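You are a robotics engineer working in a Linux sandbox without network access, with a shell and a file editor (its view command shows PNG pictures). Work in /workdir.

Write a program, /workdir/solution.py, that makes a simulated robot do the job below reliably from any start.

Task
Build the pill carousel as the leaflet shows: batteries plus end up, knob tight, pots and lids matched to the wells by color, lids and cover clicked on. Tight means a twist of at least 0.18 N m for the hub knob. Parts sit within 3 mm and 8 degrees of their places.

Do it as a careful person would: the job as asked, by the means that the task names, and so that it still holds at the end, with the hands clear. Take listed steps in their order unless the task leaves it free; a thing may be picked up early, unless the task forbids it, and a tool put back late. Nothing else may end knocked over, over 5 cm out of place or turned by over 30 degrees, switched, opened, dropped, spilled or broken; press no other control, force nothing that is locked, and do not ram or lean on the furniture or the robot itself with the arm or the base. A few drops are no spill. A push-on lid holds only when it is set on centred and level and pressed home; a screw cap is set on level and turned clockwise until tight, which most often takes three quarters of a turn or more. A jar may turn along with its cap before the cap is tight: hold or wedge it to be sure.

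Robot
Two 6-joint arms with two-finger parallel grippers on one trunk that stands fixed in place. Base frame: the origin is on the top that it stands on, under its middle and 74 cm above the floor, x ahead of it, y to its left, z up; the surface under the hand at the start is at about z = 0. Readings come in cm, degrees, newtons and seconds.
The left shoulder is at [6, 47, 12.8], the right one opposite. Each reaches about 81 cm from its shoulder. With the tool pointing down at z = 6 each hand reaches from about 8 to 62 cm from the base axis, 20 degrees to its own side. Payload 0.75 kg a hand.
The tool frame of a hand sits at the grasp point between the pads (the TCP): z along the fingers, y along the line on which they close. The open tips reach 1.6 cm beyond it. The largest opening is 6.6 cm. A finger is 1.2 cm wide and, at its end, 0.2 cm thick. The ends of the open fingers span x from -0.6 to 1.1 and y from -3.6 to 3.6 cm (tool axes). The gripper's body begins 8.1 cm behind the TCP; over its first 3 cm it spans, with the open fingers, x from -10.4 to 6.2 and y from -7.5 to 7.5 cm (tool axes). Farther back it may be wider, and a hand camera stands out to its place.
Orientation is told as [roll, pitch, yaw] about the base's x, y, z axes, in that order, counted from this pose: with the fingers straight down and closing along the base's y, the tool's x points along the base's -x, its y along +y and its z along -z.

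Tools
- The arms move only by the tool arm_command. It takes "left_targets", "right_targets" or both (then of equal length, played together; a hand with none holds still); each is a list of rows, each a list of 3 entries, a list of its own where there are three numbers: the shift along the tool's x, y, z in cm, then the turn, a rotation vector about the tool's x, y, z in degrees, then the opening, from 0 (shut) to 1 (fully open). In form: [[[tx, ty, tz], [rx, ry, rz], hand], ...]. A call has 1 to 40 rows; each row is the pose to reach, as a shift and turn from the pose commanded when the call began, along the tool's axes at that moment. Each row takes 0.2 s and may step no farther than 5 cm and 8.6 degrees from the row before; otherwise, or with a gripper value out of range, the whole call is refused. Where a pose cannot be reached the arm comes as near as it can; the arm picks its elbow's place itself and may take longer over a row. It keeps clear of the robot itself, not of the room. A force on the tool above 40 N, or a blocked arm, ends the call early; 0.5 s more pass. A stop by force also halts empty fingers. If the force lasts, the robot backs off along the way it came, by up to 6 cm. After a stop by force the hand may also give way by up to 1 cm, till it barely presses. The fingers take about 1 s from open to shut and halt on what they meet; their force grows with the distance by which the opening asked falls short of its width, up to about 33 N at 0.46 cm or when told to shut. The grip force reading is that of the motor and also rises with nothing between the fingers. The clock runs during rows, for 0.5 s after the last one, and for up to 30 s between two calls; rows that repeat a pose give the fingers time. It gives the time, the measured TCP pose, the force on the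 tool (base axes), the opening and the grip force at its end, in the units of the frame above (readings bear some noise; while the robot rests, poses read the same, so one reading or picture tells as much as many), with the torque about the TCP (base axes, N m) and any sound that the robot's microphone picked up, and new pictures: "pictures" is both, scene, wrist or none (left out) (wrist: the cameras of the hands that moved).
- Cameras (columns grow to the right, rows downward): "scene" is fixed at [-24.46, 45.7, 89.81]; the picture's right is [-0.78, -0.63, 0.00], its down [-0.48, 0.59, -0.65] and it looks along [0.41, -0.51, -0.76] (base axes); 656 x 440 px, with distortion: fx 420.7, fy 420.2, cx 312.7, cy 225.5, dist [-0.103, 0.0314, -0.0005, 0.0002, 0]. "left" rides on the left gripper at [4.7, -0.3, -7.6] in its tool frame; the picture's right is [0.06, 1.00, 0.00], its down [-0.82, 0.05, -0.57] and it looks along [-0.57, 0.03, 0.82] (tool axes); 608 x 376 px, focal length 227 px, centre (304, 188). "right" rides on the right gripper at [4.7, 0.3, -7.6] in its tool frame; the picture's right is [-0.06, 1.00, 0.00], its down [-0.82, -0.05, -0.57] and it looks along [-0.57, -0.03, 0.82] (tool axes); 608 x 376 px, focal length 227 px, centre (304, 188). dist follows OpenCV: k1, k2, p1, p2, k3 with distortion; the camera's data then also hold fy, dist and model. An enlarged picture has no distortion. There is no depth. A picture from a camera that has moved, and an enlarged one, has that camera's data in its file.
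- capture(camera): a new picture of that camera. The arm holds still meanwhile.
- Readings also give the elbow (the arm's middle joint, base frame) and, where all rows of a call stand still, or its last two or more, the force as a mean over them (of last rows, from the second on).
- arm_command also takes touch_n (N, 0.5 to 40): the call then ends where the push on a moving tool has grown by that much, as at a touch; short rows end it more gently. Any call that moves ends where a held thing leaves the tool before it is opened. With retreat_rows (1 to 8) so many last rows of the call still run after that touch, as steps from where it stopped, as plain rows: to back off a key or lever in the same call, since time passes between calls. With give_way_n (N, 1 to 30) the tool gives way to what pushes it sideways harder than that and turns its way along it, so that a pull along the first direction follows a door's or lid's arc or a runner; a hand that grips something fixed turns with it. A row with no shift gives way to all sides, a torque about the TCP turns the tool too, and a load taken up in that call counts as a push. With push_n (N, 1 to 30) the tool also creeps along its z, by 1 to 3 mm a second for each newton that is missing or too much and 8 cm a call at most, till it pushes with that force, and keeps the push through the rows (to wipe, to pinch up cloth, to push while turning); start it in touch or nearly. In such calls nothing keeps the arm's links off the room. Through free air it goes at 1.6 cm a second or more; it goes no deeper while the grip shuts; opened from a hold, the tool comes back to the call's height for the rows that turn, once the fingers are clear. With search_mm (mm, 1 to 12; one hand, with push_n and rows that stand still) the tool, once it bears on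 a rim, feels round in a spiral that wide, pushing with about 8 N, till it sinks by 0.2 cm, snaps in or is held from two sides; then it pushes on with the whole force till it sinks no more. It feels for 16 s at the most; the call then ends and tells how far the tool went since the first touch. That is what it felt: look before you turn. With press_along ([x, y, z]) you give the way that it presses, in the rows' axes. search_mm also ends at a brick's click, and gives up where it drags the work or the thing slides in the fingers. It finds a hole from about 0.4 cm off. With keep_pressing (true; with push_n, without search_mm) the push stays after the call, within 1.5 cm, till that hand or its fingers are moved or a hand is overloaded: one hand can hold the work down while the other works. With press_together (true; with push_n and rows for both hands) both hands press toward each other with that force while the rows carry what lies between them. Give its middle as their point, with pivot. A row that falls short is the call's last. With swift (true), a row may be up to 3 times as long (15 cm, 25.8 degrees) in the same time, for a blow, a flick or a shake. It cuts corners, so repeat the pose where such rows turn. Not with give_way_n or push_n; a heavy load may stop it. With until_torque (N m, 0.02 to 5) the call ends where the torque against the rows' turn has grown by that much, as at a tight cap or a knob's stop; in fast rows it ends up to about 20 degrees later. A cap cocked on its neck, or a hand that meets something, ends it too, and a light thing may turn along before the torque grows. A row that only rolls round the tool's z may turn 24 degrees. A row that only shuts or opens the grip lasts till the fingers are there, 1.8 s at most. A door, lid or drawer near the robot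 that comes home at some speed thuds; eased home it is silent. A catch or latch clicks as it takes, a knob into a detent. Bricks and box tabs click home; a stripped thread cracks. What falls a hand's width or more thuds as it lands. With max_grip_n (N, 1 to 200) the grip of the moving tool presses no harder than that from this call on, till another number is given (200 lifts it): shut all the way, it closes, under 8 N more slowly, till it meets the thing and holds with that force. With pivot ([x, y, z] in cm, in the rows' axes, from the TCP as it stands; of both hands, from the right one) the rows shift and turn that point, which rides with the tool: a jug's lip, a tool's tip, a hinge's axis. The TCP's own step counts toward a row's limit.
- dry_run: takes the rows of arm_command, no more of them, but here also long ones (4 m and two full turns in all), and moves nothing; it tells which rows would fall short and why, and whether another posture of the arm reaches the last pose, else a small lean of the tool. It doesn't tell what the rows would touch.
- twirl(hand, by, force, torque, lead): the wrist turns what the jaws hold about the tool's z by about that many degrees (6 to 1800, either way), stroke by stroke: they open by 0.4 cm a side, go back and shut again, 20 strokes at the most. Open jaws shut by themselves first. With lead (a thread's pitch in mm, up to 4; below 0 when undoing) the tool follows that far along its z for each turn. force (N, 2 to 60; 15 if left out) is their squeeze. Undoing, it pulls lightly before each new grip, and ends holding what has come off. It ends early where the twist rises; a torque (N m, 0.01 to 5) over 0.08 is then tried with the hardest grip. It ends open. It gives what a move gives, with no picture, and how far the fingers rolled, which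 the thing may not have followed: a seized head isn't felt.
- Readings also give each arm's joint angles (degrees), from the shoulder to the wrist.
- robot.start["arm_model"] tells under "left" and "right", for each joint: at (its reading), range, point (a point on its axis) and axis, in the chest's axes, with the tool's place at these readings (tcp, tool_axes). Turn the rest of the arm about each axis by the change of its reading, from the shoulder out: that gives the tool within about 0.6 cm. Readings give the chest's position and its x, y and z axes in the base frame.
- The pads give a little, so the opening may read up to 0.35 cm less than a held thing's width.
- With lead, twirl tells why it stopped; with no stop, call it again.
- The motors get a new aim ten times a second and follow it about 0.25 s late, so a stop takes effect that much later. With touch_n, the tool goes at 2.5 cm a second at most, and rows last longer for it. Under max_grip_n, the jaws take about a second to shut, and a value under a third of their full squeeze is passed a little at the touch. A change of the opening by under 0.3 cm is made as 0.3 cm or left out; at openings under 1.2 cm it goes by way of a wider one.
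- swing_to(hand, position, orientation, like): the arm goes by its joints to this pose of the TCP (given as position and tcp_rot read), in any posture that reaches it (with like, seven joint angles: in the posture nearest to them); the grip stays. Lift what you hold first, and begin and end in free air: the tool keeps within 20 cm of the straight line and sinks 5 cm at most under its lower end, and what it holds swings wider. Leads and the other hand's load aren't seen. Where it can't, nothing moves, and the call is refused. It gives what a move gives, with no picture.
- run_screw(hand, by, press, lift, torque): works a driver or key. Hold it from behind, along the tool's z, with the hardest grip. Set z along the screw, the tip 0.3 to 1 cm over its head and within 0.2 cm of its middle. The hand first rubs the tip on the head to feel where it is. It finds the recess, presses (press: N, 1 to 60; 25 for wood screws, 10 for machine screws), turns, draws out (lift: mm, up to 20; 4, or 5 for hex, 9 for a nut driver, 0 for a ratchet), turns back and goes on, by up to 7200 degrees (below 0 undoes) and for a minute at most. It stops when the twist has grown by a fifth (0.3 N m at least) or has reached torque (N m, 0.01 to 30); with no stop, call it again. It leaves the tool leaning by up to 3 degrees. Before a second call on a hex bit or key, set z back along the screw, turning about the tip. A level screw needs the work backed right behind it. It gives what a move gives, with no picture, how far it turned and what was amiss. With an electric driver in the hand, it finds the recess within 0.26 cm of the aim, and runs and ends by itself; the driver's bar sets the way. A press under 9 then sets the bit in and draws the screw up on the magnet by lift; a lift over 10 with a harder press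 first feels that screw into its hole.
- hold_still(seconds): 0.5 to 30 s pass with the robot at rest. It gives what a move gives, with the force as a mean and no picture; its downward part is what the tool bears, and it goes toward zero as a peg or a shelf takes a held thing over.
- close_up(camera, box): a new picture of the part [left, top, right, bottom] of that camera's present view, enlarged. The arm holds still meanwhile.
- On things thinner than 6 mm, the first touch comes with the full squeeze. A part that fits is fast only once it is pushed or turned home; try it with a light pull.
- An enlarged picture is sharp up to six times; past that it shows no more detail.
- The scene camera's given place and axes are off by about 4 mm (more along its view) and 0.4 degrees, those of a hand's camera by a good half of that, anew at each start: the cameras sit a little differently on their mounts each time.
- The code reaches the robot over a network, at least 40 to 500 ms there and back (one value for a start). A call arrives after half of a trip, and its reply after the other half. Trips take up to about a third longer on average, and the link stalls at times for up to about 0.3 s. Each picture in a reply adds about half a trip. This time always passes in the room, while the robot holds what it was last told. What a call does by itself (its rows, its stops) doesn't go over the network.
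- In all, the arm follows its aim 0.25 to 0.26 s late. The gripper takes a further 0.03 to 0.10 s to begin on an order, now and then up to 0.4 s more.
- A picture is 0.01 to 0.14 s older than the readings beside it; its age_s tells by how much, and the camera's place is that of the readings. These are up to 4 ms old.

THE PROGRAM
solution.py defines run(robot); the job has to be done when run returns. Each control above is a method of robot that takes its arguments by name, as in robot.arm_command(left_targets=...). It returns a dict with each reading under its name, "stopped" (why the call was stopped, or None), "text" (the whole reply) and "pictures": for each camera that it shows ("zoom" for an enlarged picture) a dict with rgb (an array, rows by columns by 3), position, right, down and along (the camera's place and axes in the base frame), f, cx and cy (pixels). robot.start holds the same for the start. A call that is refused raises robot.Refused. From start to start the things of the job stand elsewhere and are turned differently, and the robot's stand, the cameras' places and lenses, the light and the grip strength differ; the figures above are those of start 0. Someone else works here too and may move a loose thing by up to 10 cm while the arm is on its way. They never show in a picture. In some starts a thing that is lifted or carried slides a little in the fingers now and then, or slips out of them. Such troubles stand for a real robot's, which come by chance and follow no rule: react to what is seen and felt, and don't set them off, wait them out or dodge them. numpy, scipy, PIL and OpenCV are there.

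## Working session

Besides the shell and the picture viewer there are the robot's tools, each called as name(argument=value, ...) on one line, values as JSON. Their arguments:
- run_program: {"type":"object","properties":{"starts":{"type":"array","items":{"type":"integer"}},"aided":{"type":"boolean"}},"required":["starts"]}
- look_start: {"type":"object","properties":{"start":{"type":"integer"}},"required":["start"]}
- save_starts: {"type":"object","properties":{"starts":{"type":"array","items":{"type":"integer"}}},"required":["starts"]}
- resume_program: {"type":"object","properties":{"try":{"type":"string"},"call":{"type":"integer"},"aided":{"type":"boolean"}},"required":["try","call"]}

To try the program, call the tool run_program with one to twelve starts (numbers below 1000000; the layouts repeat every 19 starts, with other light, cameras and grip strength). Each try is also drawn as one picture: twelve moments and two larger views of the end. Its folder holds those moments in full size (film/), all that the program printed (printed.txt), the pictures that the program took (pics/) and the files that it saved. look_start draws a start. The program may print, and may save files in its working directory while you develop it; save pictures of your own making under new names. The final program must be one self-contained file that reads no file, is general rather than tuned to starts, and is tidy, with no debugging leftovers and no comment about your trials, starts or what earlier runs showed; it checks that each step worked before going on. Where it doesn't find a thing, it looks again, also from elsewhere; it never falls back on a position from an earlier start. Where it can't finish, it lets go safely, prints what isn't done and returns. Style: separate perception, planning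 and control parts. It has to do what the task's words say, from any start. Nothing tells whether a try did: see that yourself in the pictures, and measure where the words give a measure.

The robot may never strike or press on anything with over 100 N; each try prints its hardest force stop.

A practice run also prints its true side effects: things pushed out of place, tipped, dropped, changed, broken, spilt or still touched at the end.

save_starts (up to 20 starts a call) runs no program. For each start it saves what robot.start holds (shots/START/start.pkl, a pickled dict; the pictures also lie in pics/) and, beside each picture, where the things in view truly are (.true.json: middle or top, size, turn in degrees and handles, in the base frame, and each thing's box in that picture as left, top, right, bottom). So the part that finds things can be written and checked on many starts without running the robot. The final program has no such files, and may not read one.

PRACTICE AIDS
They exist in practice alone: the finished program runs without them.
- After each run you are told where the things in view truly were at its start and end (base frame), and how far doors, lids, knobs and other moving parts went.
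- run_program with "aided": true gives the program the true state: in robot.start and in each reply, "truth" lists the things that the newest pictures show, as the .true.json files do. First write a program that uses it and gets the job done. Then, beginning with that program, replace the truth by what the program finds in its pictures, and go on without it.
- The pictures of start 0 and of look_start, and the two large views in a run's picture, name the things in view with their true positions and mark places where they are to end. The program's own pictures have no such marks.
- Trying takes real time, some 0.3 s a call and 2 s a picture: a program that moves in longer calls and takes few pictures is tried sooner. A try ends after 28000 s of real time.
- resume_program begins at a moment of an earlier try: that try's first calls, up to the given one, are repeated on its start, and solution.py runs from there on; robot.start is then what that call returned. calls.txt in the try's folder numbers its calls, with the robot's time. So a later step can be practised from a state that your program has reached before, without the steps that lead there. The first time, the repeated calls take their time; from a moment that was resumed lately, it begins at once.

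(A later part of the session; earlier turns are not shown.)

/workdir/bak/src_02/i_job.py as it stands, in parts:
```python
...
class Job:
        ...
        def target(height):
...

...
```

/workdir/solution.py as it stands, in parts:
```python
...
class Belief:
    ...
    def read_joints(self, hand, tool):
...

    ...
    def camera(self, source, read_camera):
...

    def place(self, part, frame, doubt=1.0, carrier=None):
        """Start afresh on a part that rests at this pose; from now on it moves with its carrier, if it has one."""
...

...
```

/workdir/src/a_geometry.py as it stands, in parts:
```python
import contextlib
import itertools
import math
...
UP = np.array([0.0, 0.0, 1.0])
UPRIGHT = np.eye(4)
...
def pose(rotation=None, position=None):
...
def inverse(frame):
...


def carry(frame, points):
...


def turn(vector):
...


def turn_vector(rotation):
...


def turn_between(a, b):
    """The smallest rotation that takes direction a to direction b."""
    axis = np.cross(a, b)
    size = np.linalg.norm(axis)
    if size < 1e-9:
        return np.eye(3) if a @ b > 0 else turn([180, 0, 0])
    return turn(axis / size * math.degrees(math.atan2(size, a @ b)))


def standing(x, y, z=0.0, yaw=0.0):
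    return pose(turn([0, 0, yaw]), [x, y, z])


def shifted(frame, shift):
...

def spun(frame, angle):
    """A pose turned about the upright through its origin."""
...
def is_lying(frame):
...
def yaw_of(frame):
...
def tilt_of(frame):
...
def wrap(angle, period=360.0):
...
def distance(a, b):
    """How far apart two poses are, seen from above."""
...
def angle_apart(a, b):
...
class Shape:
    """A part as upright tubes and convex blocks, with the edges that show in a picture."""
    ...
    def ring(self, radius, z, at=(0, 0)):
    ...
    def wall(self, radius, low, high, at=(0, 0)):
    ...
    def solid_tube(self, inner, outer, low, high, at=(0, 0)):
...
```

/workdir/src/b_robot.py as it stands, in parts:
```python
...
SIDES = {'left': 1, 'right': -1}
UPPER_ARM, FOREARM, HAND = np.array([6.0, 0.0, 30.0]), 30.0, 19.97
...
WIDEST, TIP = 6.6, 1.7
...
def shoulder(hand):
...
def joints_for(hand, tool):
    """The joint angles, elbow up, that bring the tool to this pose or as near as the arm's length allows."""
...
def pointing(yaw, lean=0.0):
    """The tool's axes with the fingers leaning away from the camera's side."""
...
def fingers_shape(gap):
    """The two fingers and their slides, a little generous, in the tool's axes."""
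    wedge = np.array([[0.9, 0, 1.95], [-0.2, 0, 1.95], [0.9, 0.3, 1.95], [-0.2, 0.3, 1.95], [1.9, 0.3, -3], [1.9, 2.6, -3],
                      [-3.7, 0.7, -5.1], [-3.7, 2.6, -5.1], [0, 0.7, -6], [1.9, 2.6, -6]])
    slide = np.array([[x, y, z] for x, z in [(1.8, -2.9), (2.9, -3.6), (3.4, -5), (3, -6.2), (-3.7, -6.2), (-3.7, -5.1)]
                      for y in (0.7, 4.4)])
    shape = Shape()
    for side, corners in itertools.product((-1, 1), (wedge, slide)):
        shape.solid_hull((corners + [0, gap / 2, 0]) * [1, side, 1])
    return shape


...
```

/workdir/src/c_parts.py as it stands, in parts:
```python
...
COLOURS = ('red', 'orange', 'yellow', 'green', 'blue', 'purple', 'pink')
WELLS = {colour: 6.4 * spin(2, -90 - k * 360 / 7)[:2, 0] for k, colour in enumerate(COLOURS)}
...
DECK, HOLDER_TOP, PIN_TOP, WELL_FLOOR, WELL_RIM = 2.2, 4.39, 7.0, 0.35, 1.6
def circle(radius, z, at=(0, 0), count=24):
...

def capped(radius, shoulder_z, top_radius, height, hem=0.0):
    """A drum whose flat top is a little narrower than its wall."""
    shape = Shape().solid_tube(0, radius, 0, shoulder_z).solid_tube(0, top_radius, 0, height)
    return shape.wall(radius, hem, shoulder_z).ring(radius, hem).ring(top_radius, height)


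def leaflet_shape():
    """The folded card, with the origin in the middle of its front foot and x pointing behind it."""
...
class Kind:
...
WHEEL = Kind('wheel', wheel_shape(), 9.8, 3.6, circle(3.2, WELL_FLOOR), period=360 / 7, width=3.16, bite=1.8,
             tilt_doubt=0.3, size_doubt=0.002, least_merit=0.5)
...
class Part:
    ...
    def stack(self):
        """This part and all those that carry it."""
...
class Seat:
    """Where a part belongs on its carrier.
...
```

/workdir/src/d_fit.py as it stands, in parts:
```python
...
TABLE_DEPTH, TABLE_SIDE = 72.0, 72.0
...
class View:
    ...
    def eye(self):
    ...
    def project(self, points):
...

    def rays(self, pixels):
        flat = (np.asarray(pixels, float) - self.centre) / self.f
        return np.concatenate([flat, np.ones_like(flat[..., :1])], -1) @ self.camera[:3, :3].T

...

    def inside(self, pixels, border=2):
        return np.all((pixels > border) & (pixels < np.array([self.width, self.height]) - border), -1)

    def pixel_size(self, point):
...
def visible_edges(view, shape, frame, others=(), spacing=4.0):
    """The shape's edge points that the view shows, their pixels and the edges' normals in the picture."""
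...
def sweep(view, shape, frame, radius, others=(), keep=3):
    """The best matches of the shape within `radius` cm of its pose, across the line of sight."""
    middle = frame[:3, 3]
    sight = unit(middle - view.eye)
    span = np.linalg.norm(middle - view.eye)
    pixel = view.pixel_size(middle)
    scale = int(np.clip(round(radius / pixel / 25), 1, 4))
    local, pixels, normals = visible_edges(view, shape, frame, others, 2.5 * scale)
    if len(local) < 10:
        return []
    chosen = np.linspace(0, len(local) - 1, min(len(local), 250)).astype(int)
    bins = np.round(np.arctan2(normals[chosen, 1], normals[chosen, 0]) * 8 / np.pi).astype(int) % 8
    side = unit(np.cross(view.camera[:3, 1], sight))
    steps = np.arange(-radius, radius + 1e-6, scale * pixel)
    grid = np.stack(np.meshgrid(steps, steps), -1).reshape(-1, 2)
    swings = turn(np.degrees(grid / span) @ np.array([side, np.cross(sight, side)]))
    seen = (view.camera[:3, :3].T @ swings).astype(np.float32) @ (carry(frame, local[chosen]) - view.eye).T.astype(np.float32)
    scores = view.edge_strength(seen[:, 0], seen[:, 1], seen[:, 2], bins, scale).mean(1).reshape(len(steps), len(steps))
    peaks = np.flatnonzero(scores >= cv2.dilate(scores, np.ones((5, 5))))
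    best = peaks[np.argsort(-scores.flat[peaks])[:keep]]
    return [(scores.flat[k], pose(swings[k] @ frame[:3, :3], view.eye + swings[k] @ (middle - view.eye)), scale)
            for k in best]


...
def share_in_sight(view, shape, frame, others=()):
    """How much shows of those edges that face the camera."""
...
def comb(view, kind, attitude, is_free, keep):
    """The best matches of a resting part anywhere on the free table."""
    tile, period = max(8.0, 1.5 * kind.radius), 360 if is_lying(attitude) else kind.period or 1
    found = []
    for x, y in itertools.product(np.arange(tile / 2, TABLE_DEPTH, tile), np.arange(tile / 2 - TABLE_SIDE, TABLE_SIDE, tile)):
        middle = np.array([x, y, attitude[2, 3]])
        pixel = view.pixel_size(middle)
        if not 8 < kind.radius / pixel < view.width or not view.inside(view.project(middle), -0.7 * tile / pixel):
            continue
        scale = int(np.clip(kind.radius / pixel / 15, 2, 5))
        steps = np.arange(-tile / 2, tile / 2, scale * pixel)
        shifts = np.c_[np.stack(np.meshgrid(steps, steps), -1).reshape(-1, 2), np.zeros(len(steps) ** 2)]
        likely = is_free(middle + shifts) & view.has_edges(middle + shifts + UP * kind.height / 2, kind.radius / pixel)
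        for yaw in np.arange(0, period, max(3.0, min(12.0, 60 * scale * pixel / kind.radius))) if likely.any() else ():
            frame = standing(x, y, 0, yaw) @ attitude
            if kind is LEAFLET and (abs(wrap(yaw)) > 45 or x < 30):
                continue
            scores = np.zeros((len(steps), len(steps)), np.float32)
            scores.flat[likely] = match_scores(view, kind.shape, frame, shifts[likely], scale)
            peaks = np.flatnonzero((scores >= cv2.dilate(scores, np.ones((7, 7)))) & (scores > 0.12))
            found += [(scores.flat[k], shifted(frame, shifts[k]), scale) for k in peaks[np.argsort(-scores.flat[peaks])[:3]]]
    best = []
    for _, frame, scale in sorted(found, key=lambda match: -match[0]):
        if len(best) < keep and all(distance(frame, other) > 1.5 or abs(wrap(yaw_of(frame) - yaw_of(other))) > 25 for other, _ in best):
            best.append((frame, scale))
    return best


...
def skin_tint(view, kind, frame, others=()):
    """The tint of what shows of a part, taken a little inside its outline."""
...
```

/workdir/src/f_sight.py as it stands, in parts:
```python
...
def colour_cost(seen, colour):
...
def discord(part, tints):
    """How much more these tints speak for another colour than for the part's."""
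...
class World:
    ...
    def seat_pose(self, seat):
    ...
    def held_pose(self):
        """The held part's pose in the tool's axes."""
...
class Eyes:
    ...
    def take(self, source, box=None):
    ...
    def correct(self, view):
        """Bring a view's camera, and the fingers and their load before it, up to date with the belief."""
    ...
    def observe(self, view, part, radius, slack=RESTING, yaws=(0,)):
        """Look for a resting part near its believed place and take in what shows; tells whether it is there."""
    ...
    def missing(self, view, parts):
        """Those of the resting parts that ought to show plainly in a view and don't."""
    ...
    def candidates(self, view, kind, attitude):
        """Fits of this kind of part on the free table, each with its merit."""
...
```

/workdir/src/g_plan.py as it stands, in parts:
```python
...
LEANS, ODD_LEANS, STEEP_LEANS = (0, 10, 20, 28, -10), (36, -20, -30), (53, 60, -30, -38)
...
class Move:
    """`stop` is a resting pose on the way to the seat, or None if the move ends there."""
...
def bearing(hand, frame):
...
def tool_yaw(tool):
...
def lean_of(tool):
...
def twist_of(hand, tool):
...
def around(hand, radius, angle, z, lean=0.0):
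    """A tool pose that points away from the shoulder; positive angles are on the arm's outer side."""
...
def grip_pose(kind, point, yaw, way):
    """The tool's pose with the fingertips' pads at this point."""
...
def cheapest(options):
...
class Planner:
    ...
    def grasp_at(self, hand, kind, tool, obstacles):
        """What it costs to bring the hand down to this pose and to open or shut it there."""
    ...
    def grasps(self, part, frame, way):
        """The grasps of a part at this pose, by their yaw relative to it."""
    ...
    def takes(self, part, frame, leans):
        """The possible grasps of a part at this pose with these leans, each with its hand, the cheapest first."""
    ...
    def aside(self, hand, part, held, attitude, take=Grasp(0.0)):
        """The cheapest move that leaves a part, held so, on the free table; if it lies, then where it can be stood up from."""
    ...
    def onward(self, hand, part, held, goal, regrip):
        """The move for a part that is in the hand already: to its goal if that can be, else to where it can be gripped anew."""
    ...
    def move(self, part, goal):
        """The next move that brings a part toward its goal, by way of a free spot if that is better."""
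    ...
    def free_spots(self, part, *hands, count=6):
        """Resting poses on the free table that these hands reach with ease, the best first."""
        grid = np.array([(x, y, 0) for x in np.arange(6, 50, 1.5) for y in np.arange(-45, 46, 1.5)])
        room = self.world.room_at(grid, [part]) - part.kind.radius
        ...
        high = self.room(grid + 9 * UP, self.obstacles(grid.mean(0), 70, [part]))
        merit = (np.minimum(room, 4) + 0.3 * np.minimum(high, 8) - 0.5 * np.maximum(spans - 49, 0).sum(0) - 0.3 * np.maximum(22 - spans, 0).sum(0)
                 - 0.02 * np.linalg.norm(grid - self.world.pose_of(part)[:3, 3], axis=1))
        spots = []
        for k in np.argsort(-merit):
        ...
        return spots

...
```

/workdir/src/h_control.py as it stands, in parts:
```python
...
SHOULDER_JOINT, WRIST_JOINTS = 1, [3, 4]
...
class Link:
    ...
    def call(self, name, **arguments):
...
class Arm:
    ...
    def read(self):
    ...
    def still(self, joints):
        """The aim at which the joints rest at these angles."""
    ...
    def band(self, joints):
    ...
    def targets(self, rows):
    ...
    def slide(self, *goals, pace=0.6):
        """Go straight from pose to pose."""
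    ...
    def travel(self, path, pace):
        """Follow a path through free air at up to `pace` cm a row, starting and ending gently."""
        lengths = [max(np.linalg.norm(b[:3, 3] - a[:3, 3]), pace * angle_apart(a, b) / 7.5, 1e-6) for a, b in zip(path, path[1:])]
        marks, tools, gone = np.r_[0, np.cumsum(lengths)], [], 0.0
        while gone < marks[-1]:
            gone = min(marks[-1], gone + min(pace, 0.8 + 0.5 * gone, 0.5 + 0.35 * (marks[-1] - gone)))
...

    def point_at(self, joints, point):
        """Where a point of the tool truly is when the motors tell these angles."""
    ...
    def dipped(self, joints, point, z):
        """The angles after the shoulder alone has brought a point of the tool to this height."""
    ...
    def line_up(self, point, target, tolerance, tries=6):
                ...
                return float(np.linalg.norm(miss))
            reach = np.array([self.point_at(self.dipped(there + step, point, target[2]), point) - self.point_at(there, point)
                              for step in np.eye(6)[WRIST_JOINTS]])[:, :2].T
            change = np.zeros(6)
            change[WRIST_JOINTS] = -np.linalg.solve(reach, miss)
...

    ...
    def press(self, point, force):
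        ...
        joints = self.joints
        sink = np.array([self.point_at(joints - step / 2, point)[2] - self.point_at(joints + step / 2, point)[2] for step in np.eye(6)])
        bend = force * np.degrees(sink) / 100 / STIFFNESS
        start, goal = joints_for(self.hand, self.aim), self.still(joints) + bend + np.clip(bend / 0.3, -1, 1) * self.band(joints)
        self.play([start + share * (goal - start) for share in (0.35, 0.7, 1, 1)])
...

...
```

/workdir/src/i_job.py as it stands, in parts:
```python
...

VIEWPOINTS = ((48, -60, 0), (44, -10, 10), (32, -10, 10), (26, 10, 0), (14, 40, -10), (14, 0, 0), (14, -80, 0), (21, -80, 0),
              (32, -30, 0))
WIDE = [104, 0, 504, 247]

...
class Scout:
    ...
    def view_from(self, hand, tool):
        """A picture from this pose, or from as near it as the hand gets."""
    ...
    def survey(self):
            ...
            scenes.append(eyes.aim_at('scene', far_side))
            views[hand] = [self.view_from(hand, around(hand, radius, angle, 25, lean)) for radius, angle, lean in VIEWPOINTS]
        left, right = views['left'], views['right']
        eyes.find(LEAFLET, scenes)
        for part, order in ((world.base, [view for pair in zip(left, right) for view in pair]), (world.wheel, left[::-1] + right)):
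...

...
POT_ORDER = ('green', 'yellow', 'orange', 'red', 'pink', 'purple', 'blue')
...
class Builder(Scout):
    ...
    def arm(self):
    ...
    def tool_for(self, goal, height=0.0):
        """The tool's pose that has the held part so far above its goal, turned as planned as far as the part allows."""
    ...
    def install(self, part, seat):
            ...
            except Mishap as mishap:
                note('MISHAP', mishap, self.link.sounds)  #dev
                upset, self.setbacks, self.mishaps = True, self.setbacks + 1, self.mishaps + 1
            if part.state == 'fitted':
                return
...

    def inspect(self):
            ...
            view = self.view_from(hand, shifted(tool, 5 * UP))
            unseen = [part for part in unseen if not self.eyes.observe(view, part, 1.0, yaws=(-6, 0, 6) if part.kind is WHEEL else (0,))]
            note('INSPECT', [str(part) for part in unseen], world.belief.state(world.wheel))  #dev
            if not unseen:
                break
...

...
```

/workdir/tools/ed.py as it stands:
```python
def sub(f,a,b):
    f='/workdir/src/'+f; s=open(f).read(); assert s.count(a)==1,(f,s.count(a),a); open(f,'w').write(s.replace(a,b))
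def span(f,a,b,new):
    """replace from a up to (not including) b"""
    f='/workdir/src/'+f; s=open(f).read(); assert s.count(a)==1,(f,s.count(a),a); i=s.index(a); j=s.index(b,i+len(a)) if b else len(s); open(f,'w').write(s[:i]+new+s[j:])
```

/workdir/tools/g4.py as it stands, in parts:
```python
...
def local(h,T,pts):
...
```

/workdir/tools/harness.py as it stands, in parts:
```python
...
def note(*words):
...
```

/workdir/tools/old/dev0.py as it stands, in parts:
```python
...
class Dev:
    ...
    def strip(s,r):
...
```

```bash
cd /workdir && cp -r src bak/src_13 && cat > /tmp/wrap.py <<'E'
import collections
R={}
def put(f,n,new,count=1): R.setdefault(f,[]).append((n,count,new.strip('\n')))
put('a_geometry.py',107,'''
    rotation = turn(share * turn_vector(b[:3, :3] @ a[:3, :3].T)) @ a[:3, :3]
    return pose(rotation, a[:3, 3] + share * (b[:3, 3] - a[:3, 3]))''')
put('a_geometry.py',192,'''
            way_in, way_out = np.where(slope < 0, crossing, 0), np.where(slope > 0, crossing, 1)
            hidden |= way_out.min(1, initial=1) > way_in.max(1, initial=0)''')
put('b_robot.py',52,'''
    bend = math.acos(np.clip((upper ** 2 + span ** 2 - FOREARM ** 2) / (2 * upper * span), -1, 1))
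    rise = math.atan2(out, wrist[2]) - bend''')
put('b_robot.py',81,'''
    wedge = np.array([[0.9, 0, 1.95], [-0.2, 0, 1.95], [0.9, 0.3, 1.95], [-0.2, 0.3, 1.95], [1.9, 0.3, -3],
                      [1.9, 2.6, -3], [-3.7, 0.7, -5.1], [-3.7, 2.6, -5.1], [0, 0.7, -6], [1.9, 2.6, -6]])''',2)
put('b_robot.py',119,'''
KEEP_OUT = (Shape().solid_tube(0, 11.05, 0, 8.55, shoulder('left')[:2])
            .solid_tube(0, 11.05, 0, 8.55, shoulder('right')[:2]))''')
put('c_parts.py',89,'''
POT = Kind('pot', pot_shape(), 1.9, 3.38, np.r_[circle(1.73, 3.38), circle(1.87, 2.5), circle(1.58, 2.7)],
           width=3.75, bite=1.6, topples=True)
LID = Kind('lid', capped(2.22, 0.95, 2.09, 1.25).ring(2.22, 0.82), 2.25, 1.25,
           np.r_[circle(1.85, 1.25), circle(2.22, 0.5)], width=4.42, bite=0.95)
LEAFLET = Kind('leaflet', leaflet_shape(), 28.0, 26.0,
               np.array([[15 * s, y, 26 * s] for s in (0.2, 0.5, 0.8) for y in range(-18, 19, 4)]),''',6)
put('d_fit.py',151,'''
            pull = np.stack([((view.project(points + 1e-3 * axis) - now) * normals).sum(1) / 1e-3
                             for axis in np.eye(3)], 1)''')
put('d_fit.py',178,'''
    rays = (carry(frame, local[chosen]) - view.eye).T.astype(np.float32)
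    seen = (view.camera[:3, :3].T @ swings).astype(np.float32) @ rays''')
put('d_fit.py',226,'''
    for x, y in itertools.product(np.arange(tile / 2, TABLE_DEPTH, tile),
                                  np.arange(tile / 2 - TABLE_SIDE, TABLE_SIDE, tile)):''')
put('d_fit.py',242,'''
            peaks = peaks[np.argsort(-scores.flat[peaks])[:3]]
            found += [(scores.flat[k], shifted(frame, shifts[k]), scale) for k in peaks]''')
put('d_fit.py',245,'''
        if len(best) < keep and all(distance(frame, other) > 1.5 or abs(wrap(yaw_of(frame) - yaw_of(other))) > 25
                                    for other, _ in best):''')
put('d_fit.py',261,'''
    moves = (shifts @ view.camera[:3, :3]).astype(np.float32)
    seen = moves[:, None] + carry(inverse(view.camera), points).astype(np.float32)''')
put('f_sight.py',44,'''
    down = abs(offset[2, 3]) < 0.3 + 0.8 / kind.radius
    return np.linalg.norm(offset[:2, 3]) < 0.28 and down and tilt_of(offset) < 6 and not turned''')
put('f_sight.py',49,'''
    """A part between a hand's fingers, with its pose in the hand camera's axes as gripped and as last seen."""''')
put('f_sight.py',149,'''
        likely = (fit.support > 0.42 and fit.count > 25
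                  and discord(part, [skin_tint(view, part.kind, fit.pose, others)]) < 1.5)''')
put('f_sight.py',159,'''
            large = part.kind.radius > 15 * view.pixel_size(frame[:3, 3])
            if large and share_in_sight(view, part.kind.shape, frame, others) > 0.8:''')
put('f_sight.py',183,'''
                chosen += self.candidates(self.correct(view), kind, attitude)
                chosen.sort(key=lambda found: -found[0])''')
put('f_sight.py',213,'''
        costs = [sum(colour_cost(seen[(i + k) % 7], colour) for i, colour in enumerate(COLOURS)) for k in range(7)]
        shift = np.argmin(costs)''')
put('g_plan.py',94,'''
    foot = circle(kind.radius, 0, count=int(8 + 4 * kind.radius))
    return np.r_[foot, circle(kind.radius, top, count=12), [[0, 0, 0]]]''')
put('g_plan.py',149,'''
        tools = [grip_pose(part.kind, point, yaw_of(frame) + yaw, way) for yaw in yaws]
        return [self.grasp_at(way.hand, part.kind, tool, obstacles) for tool in tools]''')
put('g_plan.py',155,'''
        tools = [spun(goal, yaw) @ inverse(held) for yaw in np.arange(0, 360, step)]
        return cheapest(self.grasp_at(hand, part.kind, tool, obstacles) for tool in tools)''')
put('g_plan.py',165,'''
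        ways = itertools.starmap(Way, itertools.product(SIDES, leans))
        options = [(take, way.hand) for way in ways for take in self.grasps(part, frame, way)]''')
put('g_plan.py',170,'''
        options = self.takes(part, frame, STEEP_LEANS)
        return [(take, hand) for take, hand in options if take.tool[:3, 2] @ frame[:3, 2] < 0]''')
put('g_plan.py',173,'''
        """The cheapest move that leaves a held part on the free table; if lying, then where it can be stood up from."""
        best, yaws = Move(), range(0, 360, 45 if is_lying(attitude) else 360)
        for spot, yaw in itertools.product(self.free_spots(part, hand, count=12), yaws):''',3)
put('g_plan.py',187,'''
        """The move for a part that is in the hand: to its goal if that can be, else to where it can be gripped anew."""''')
put('g_plan.py',195,'''
        """The next move that gets a lying part on its foot; it may first have to be laid where the hand can lean."""''')
put('g_plan.py',199,'''
            moves = [self.aside(hand, part, inverse(take.tool) @ start, attitude, take) for take, hand in takes[:4]]
            best = cheapest([Move(), *moves])''')
put('g_plan.py',237,'''
        merit = (np.minimum(room, 4) + 0.3 * np.minimum(high, 8)
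                 - 0.5 * np.maximum(spans - 49, 0).sum(0) - 0.3 * np.maximum(22 - spans, 0).sum(0)''')
put('g_plan.py',241,'''
            spot = pose(None, grid[k])
            if room[k] > 1.2 and len(spots) < count and all(distance(spot, other) > 4 for other in spots):
                spots.append(spun(spot, np.mean([bearing(hand, spot) for hand in hands]) + 90))''',2)
put('g_plan.py',247,'''
        """Hands and their poses for looking at a place from three sides, and then at the table around it."""''')
put('g_plan.py',260,'''
        """Tool poses from start to goal. The hand doesn't swing round while it leans steeply: the wrist could flip."""
        eased = [pose(pointing(tool_yaw(tool), 20), tool[:3, 3] + 3 * UP)
                 for tool in (start, goal) if lean_of(tool) > 40]''',2)
put('g_plan.py',270,'''
        middle = (start[:3, 3] + goal[:3, 3]) / 2
        obstacles = [(KEEP_OUT, UPRIGHT), *self.obstacles(middle, distance(start, goal) / 2 + 30)]''')
put('g_plan.py',274,'''
            room = self.room(np.vstack([carry(tool, points) for tool in path]), obstacles)
            spare = (room.reshape(len(path), -1) - needs).min(1)''')
put('g_plan.py',277,'''
            midway = path[len(path) // 3:-len(path) // 3]
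            cramped = max(0, 15 - min(distance(tool, pose(None, shoulder(hand))) for tool in midway))''')
put('g_plan.py',288,'''
        """A path that rises to a height, crosses and comes down.

        It bulges by `bow` times its length or, without one, curves about the shoulder.
        """''')
put('g_plan.py',291,'''
        bearings = [bearing(hand, tool) for tool in (start, goal)]
        twists = [twist_of(hand, tool) for tool in (start, goal)]''')
put('g_plan.py',301,'''
            path.append(pose(axes, [*place[:2], height if height > min(ends[:, 2]) else straight[2]]))''')
put('h_control.py',82,'''
        opening = min(self.opening / WIDEST, 1.0)
        return {f'{self.hand}_targets': [[shift.tolist(), vector.tolist(), opening] for shift, vector in rows]}''')
put('h_control.py',87,'''
        reply = self.link.call('dry_run', **self.targets([(move[:3, 3], turn_vector(move[:3, :3]))]))
        return 'fall short' not in reply['text']''')
put('h_control.py',127,'''
        lengths = [max(np.linalg.norm(b[:3, 3] - a[:3, 3]), pace * angle_apart(a, b) / 7.5, 1e-6)
                   for a, b in zip(path, path[1:])]''')
put('h_control.py',172,'''
            reach = np.array([self.point_at(self.dipped(there + step, point, target[2]), point)
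                              - self.point_at(there, point) for step in np.eye(6)[WRIST_JOINTS]])[:, :2].T''',2)
put('h_control.py',187,'''
        sink = np.array([self.point_at(joints - step / 2, point)[2] - self.point_at(joints + step / 2, point)[2]
                         for step in np.eye(6)])''')
put('h_control.py',189,'''
        start = joints_for(self.hand, self.aim)
        goal = self.still(joints) + bend + np.clip(bend / 0.3, -1, 1) * self.band(joints)''')
put('i_job.py',7,'''
VIEWPOINTS = ((48, -60, 0), (44, -10, 10), (32, -10, 10), (26, 10, 0), (14, 40, -10), (14, 0, 0), (14, -80, 0),
              (21, -80, 0), (32, -30, 0))''',2)
put('i_job.py',62,'''
        """Look at a large part with the hand rolled either way; that tells how far the camera is from its axis."""''')
put('i_job.py',78,'''
            views[hand] = [self.view_from(hand, around(hand, radius, angle, 25, lean))
                           for radius, angle, lean in VIEWPOINTS]''')
put('i_job.py',81,'''
        in_turn = [view for pair in zip(left, right) for view in pair]
        for part, order in ((world.base, in_turn), (world.wheel, left[::-1] + right)):''')
put('i_job.py',95,'''
        """Look for a lost part, beginning where it was last or where its like are; tells whether it was found."""''')
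put('i_job.py',98,'''
        hints = [part] if part in known else [other for other in known if other.kind is part.kind] or known''')
put('i_job.py',140,'''
    """`move` is the move under way; `setbacks` counts the mishaps with its part, `mishaps` those in the present grip."""''')
put('i_job.py',173,'''
            well = standing(*WELLS[colour], WELL_FLOOR)
            yield world.pots[colour], Seat(wheel, well, 1.6, WELL_RIM - WELL_FLOOR, 0.08, (wheel,))
        for colour in POT_ORDER:
            pot = world.pots[colour]
            yield world.lids[colour], Seat(pot, standing(0, 0, 2.5), 1.3, 0.9, 0.06, (wheel, pot))''',3)
put('i_job.py',185,'''
        neighbours = [other for other in world.parts if other.state == 'loose' and other is not part]
        gone += eyes.missing(eyes.correct(view), neighbours)''')
put('i_job.py',317,'''
            joints = world.belief.read_joints(arm.hand, self.tool_for(goal, seat.mouth))
            joints = arm.dipped(joints, self.foot, goal[2, 3] + seat.mouth + 0.3)''')
put('i_job.py',330,'''
        """Lower the held part; tells whether it gets below this level. The knob can't before it is turned."""''')
put('i_job.py',339,'''
        """Press ever harder with the shut fingers on the middle of a part that has been set on, until it snaps."""''')
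put('i_job.py',471,'''
            regrip = self.mishaps > 2
            self.move = self.planner.onward(self.move.hand, part, world.held_pose(), world.seat_pose(seat), regrip)''')
put('i_job.py',510,'''
            unseen = [part for part in unseen
                      if not self.eyes.observe(view, part, 1.0, yaws=(-6, 0, 6) if part.kind is WHEEL else (0,))]''')
put('i_job.py',522,'''
            swing = hub @ standing(0, 0, 0, angle + math.copysign(1, angle)) @ inverse(hub)
            self.arm.slide(swing @ self.arm.tool, pace=0.2)''')
for f,edits in R.items():
    L=open('/workdir/src/'+f).read().split('\n')
    for n,count,new in sorted(edits,reverse=True): L[n-1:n-1+count]=new.split('\n')
    open('/workdir/src/'+f,'w').write('\n'.join(L))
from ed import *
sub('c_parts.py','def capped(','''def pot_shape():
    shape = Shape().solid_tube(1.58, 1.87, 0, 3.38).solid_tube(0, 1.8, 0, 0.3).wall(1.87, 0.5, 3.38)
    return shape.ring(1.87, 3.38).ring(1.58, 3.38).ring(1.82, 0)


def capped(''')
span('a_geometry.py','def turn_between','def standing','')
span('d_fit.py','    def rays(self','    def inside','')
sub('d_fit.py','    local, pixels, normals = visible_edges(view, shape, frame, others, 2.5 * scale)','    local, _, normals = visible_edges(view, shape, frame, others, 2.5 * scale)')
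sub('i_job.py',"""                note('MISHAP', mishap, self.link.sounds)  #dev
""","""                note('MISHAP', mishap, self.link.sounds)  #dev
                print(f'Setback with the {part}: {mishap}.')
""")
sub('a_geometry.py','import contextlib\n','''"""Builds the pill carousel: batteries, cover, bushing, wheel and knob, then the pots and their lids by colour.

Perception fits the parts' edges to the pictures and learns the arms' errors along with the parts' places.
Planning chooses hands, grasps and paths. Control steers the soft joints. The job ties these together:
it checks each step by eye, by feel or by ear, and tries it again when it has gone wrong.
"""
import contextlib
''')
E
cd tools && PYTHONPATH=.:$PYTHONPATH python /tmp/wrap.py && cd .. && grep -n "\.rays(" src/*.py; python tools/build.py final && python tools/lint.py; diff -r bak/src_13 src | grep -c '^[<>]'; awk 'length($0)>120' solution.py
```

```text
2196 lines
single use: ['__str__', 'run']
undefined: set()
2197 lines; >120: 1 >130: 0 >140: 0 max 121
["                print(f'Setback with the {part}: {mishap}.')", "        print('The carousel is built.')", '        print(f\'Stopped: {trouble}. Not fitted: {", ".join(left) or "nothing"}.\')']
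216
    """`move` is the move under way; `setbacks` counts the mishaps with its part, `mishaps` those in the present grip."""
```

```bash
cd /workdir/tools && cat > /tmp/e.py <<'E'
from ed import *
sub('i_job.py',"`move` is the move under way; `setbacks` counts the mishaps with its part, `mishaps` those in the present grip.","`move` is the move under way; `setbacks` counts the mishaps with its part, `mishaps` those in this grip.")
E
PYTHONPATH=.:$PYTHONPATH python /tmp/e.py; (timeout 400 python mock.py 028_start111 2>&1 | tail -8 > /tmp/m1.txt &); timeout 400 python mock.py 027_start82 2>&1 | tail -8; sleep 20; cat /tmp/m1.txt; cd ..; python tools/build.py final; cp -r src bak/src_14
```

```text
   tight route -0.2
INSPECT [] [-0.01 -0.    5.  ]
INSPECT [] [-0.01 -0.    0.  ]
calls 416 time 819 cpu 76 moves 27 leans [('cover', 20), ('red pot', 20), ('blue pot', 20), ('blue lid', 20)] max cost 5.2 left []
   tight route -0.2
INSPECT [] [-0.01 -0.    5.  ]
INSPECT [] [-0.01 -0.    0.  ]
calls 471 time 945 cpu 95 moves 32 leans [('battery', 60)] max cost 5.4 left []
2196 lines
```

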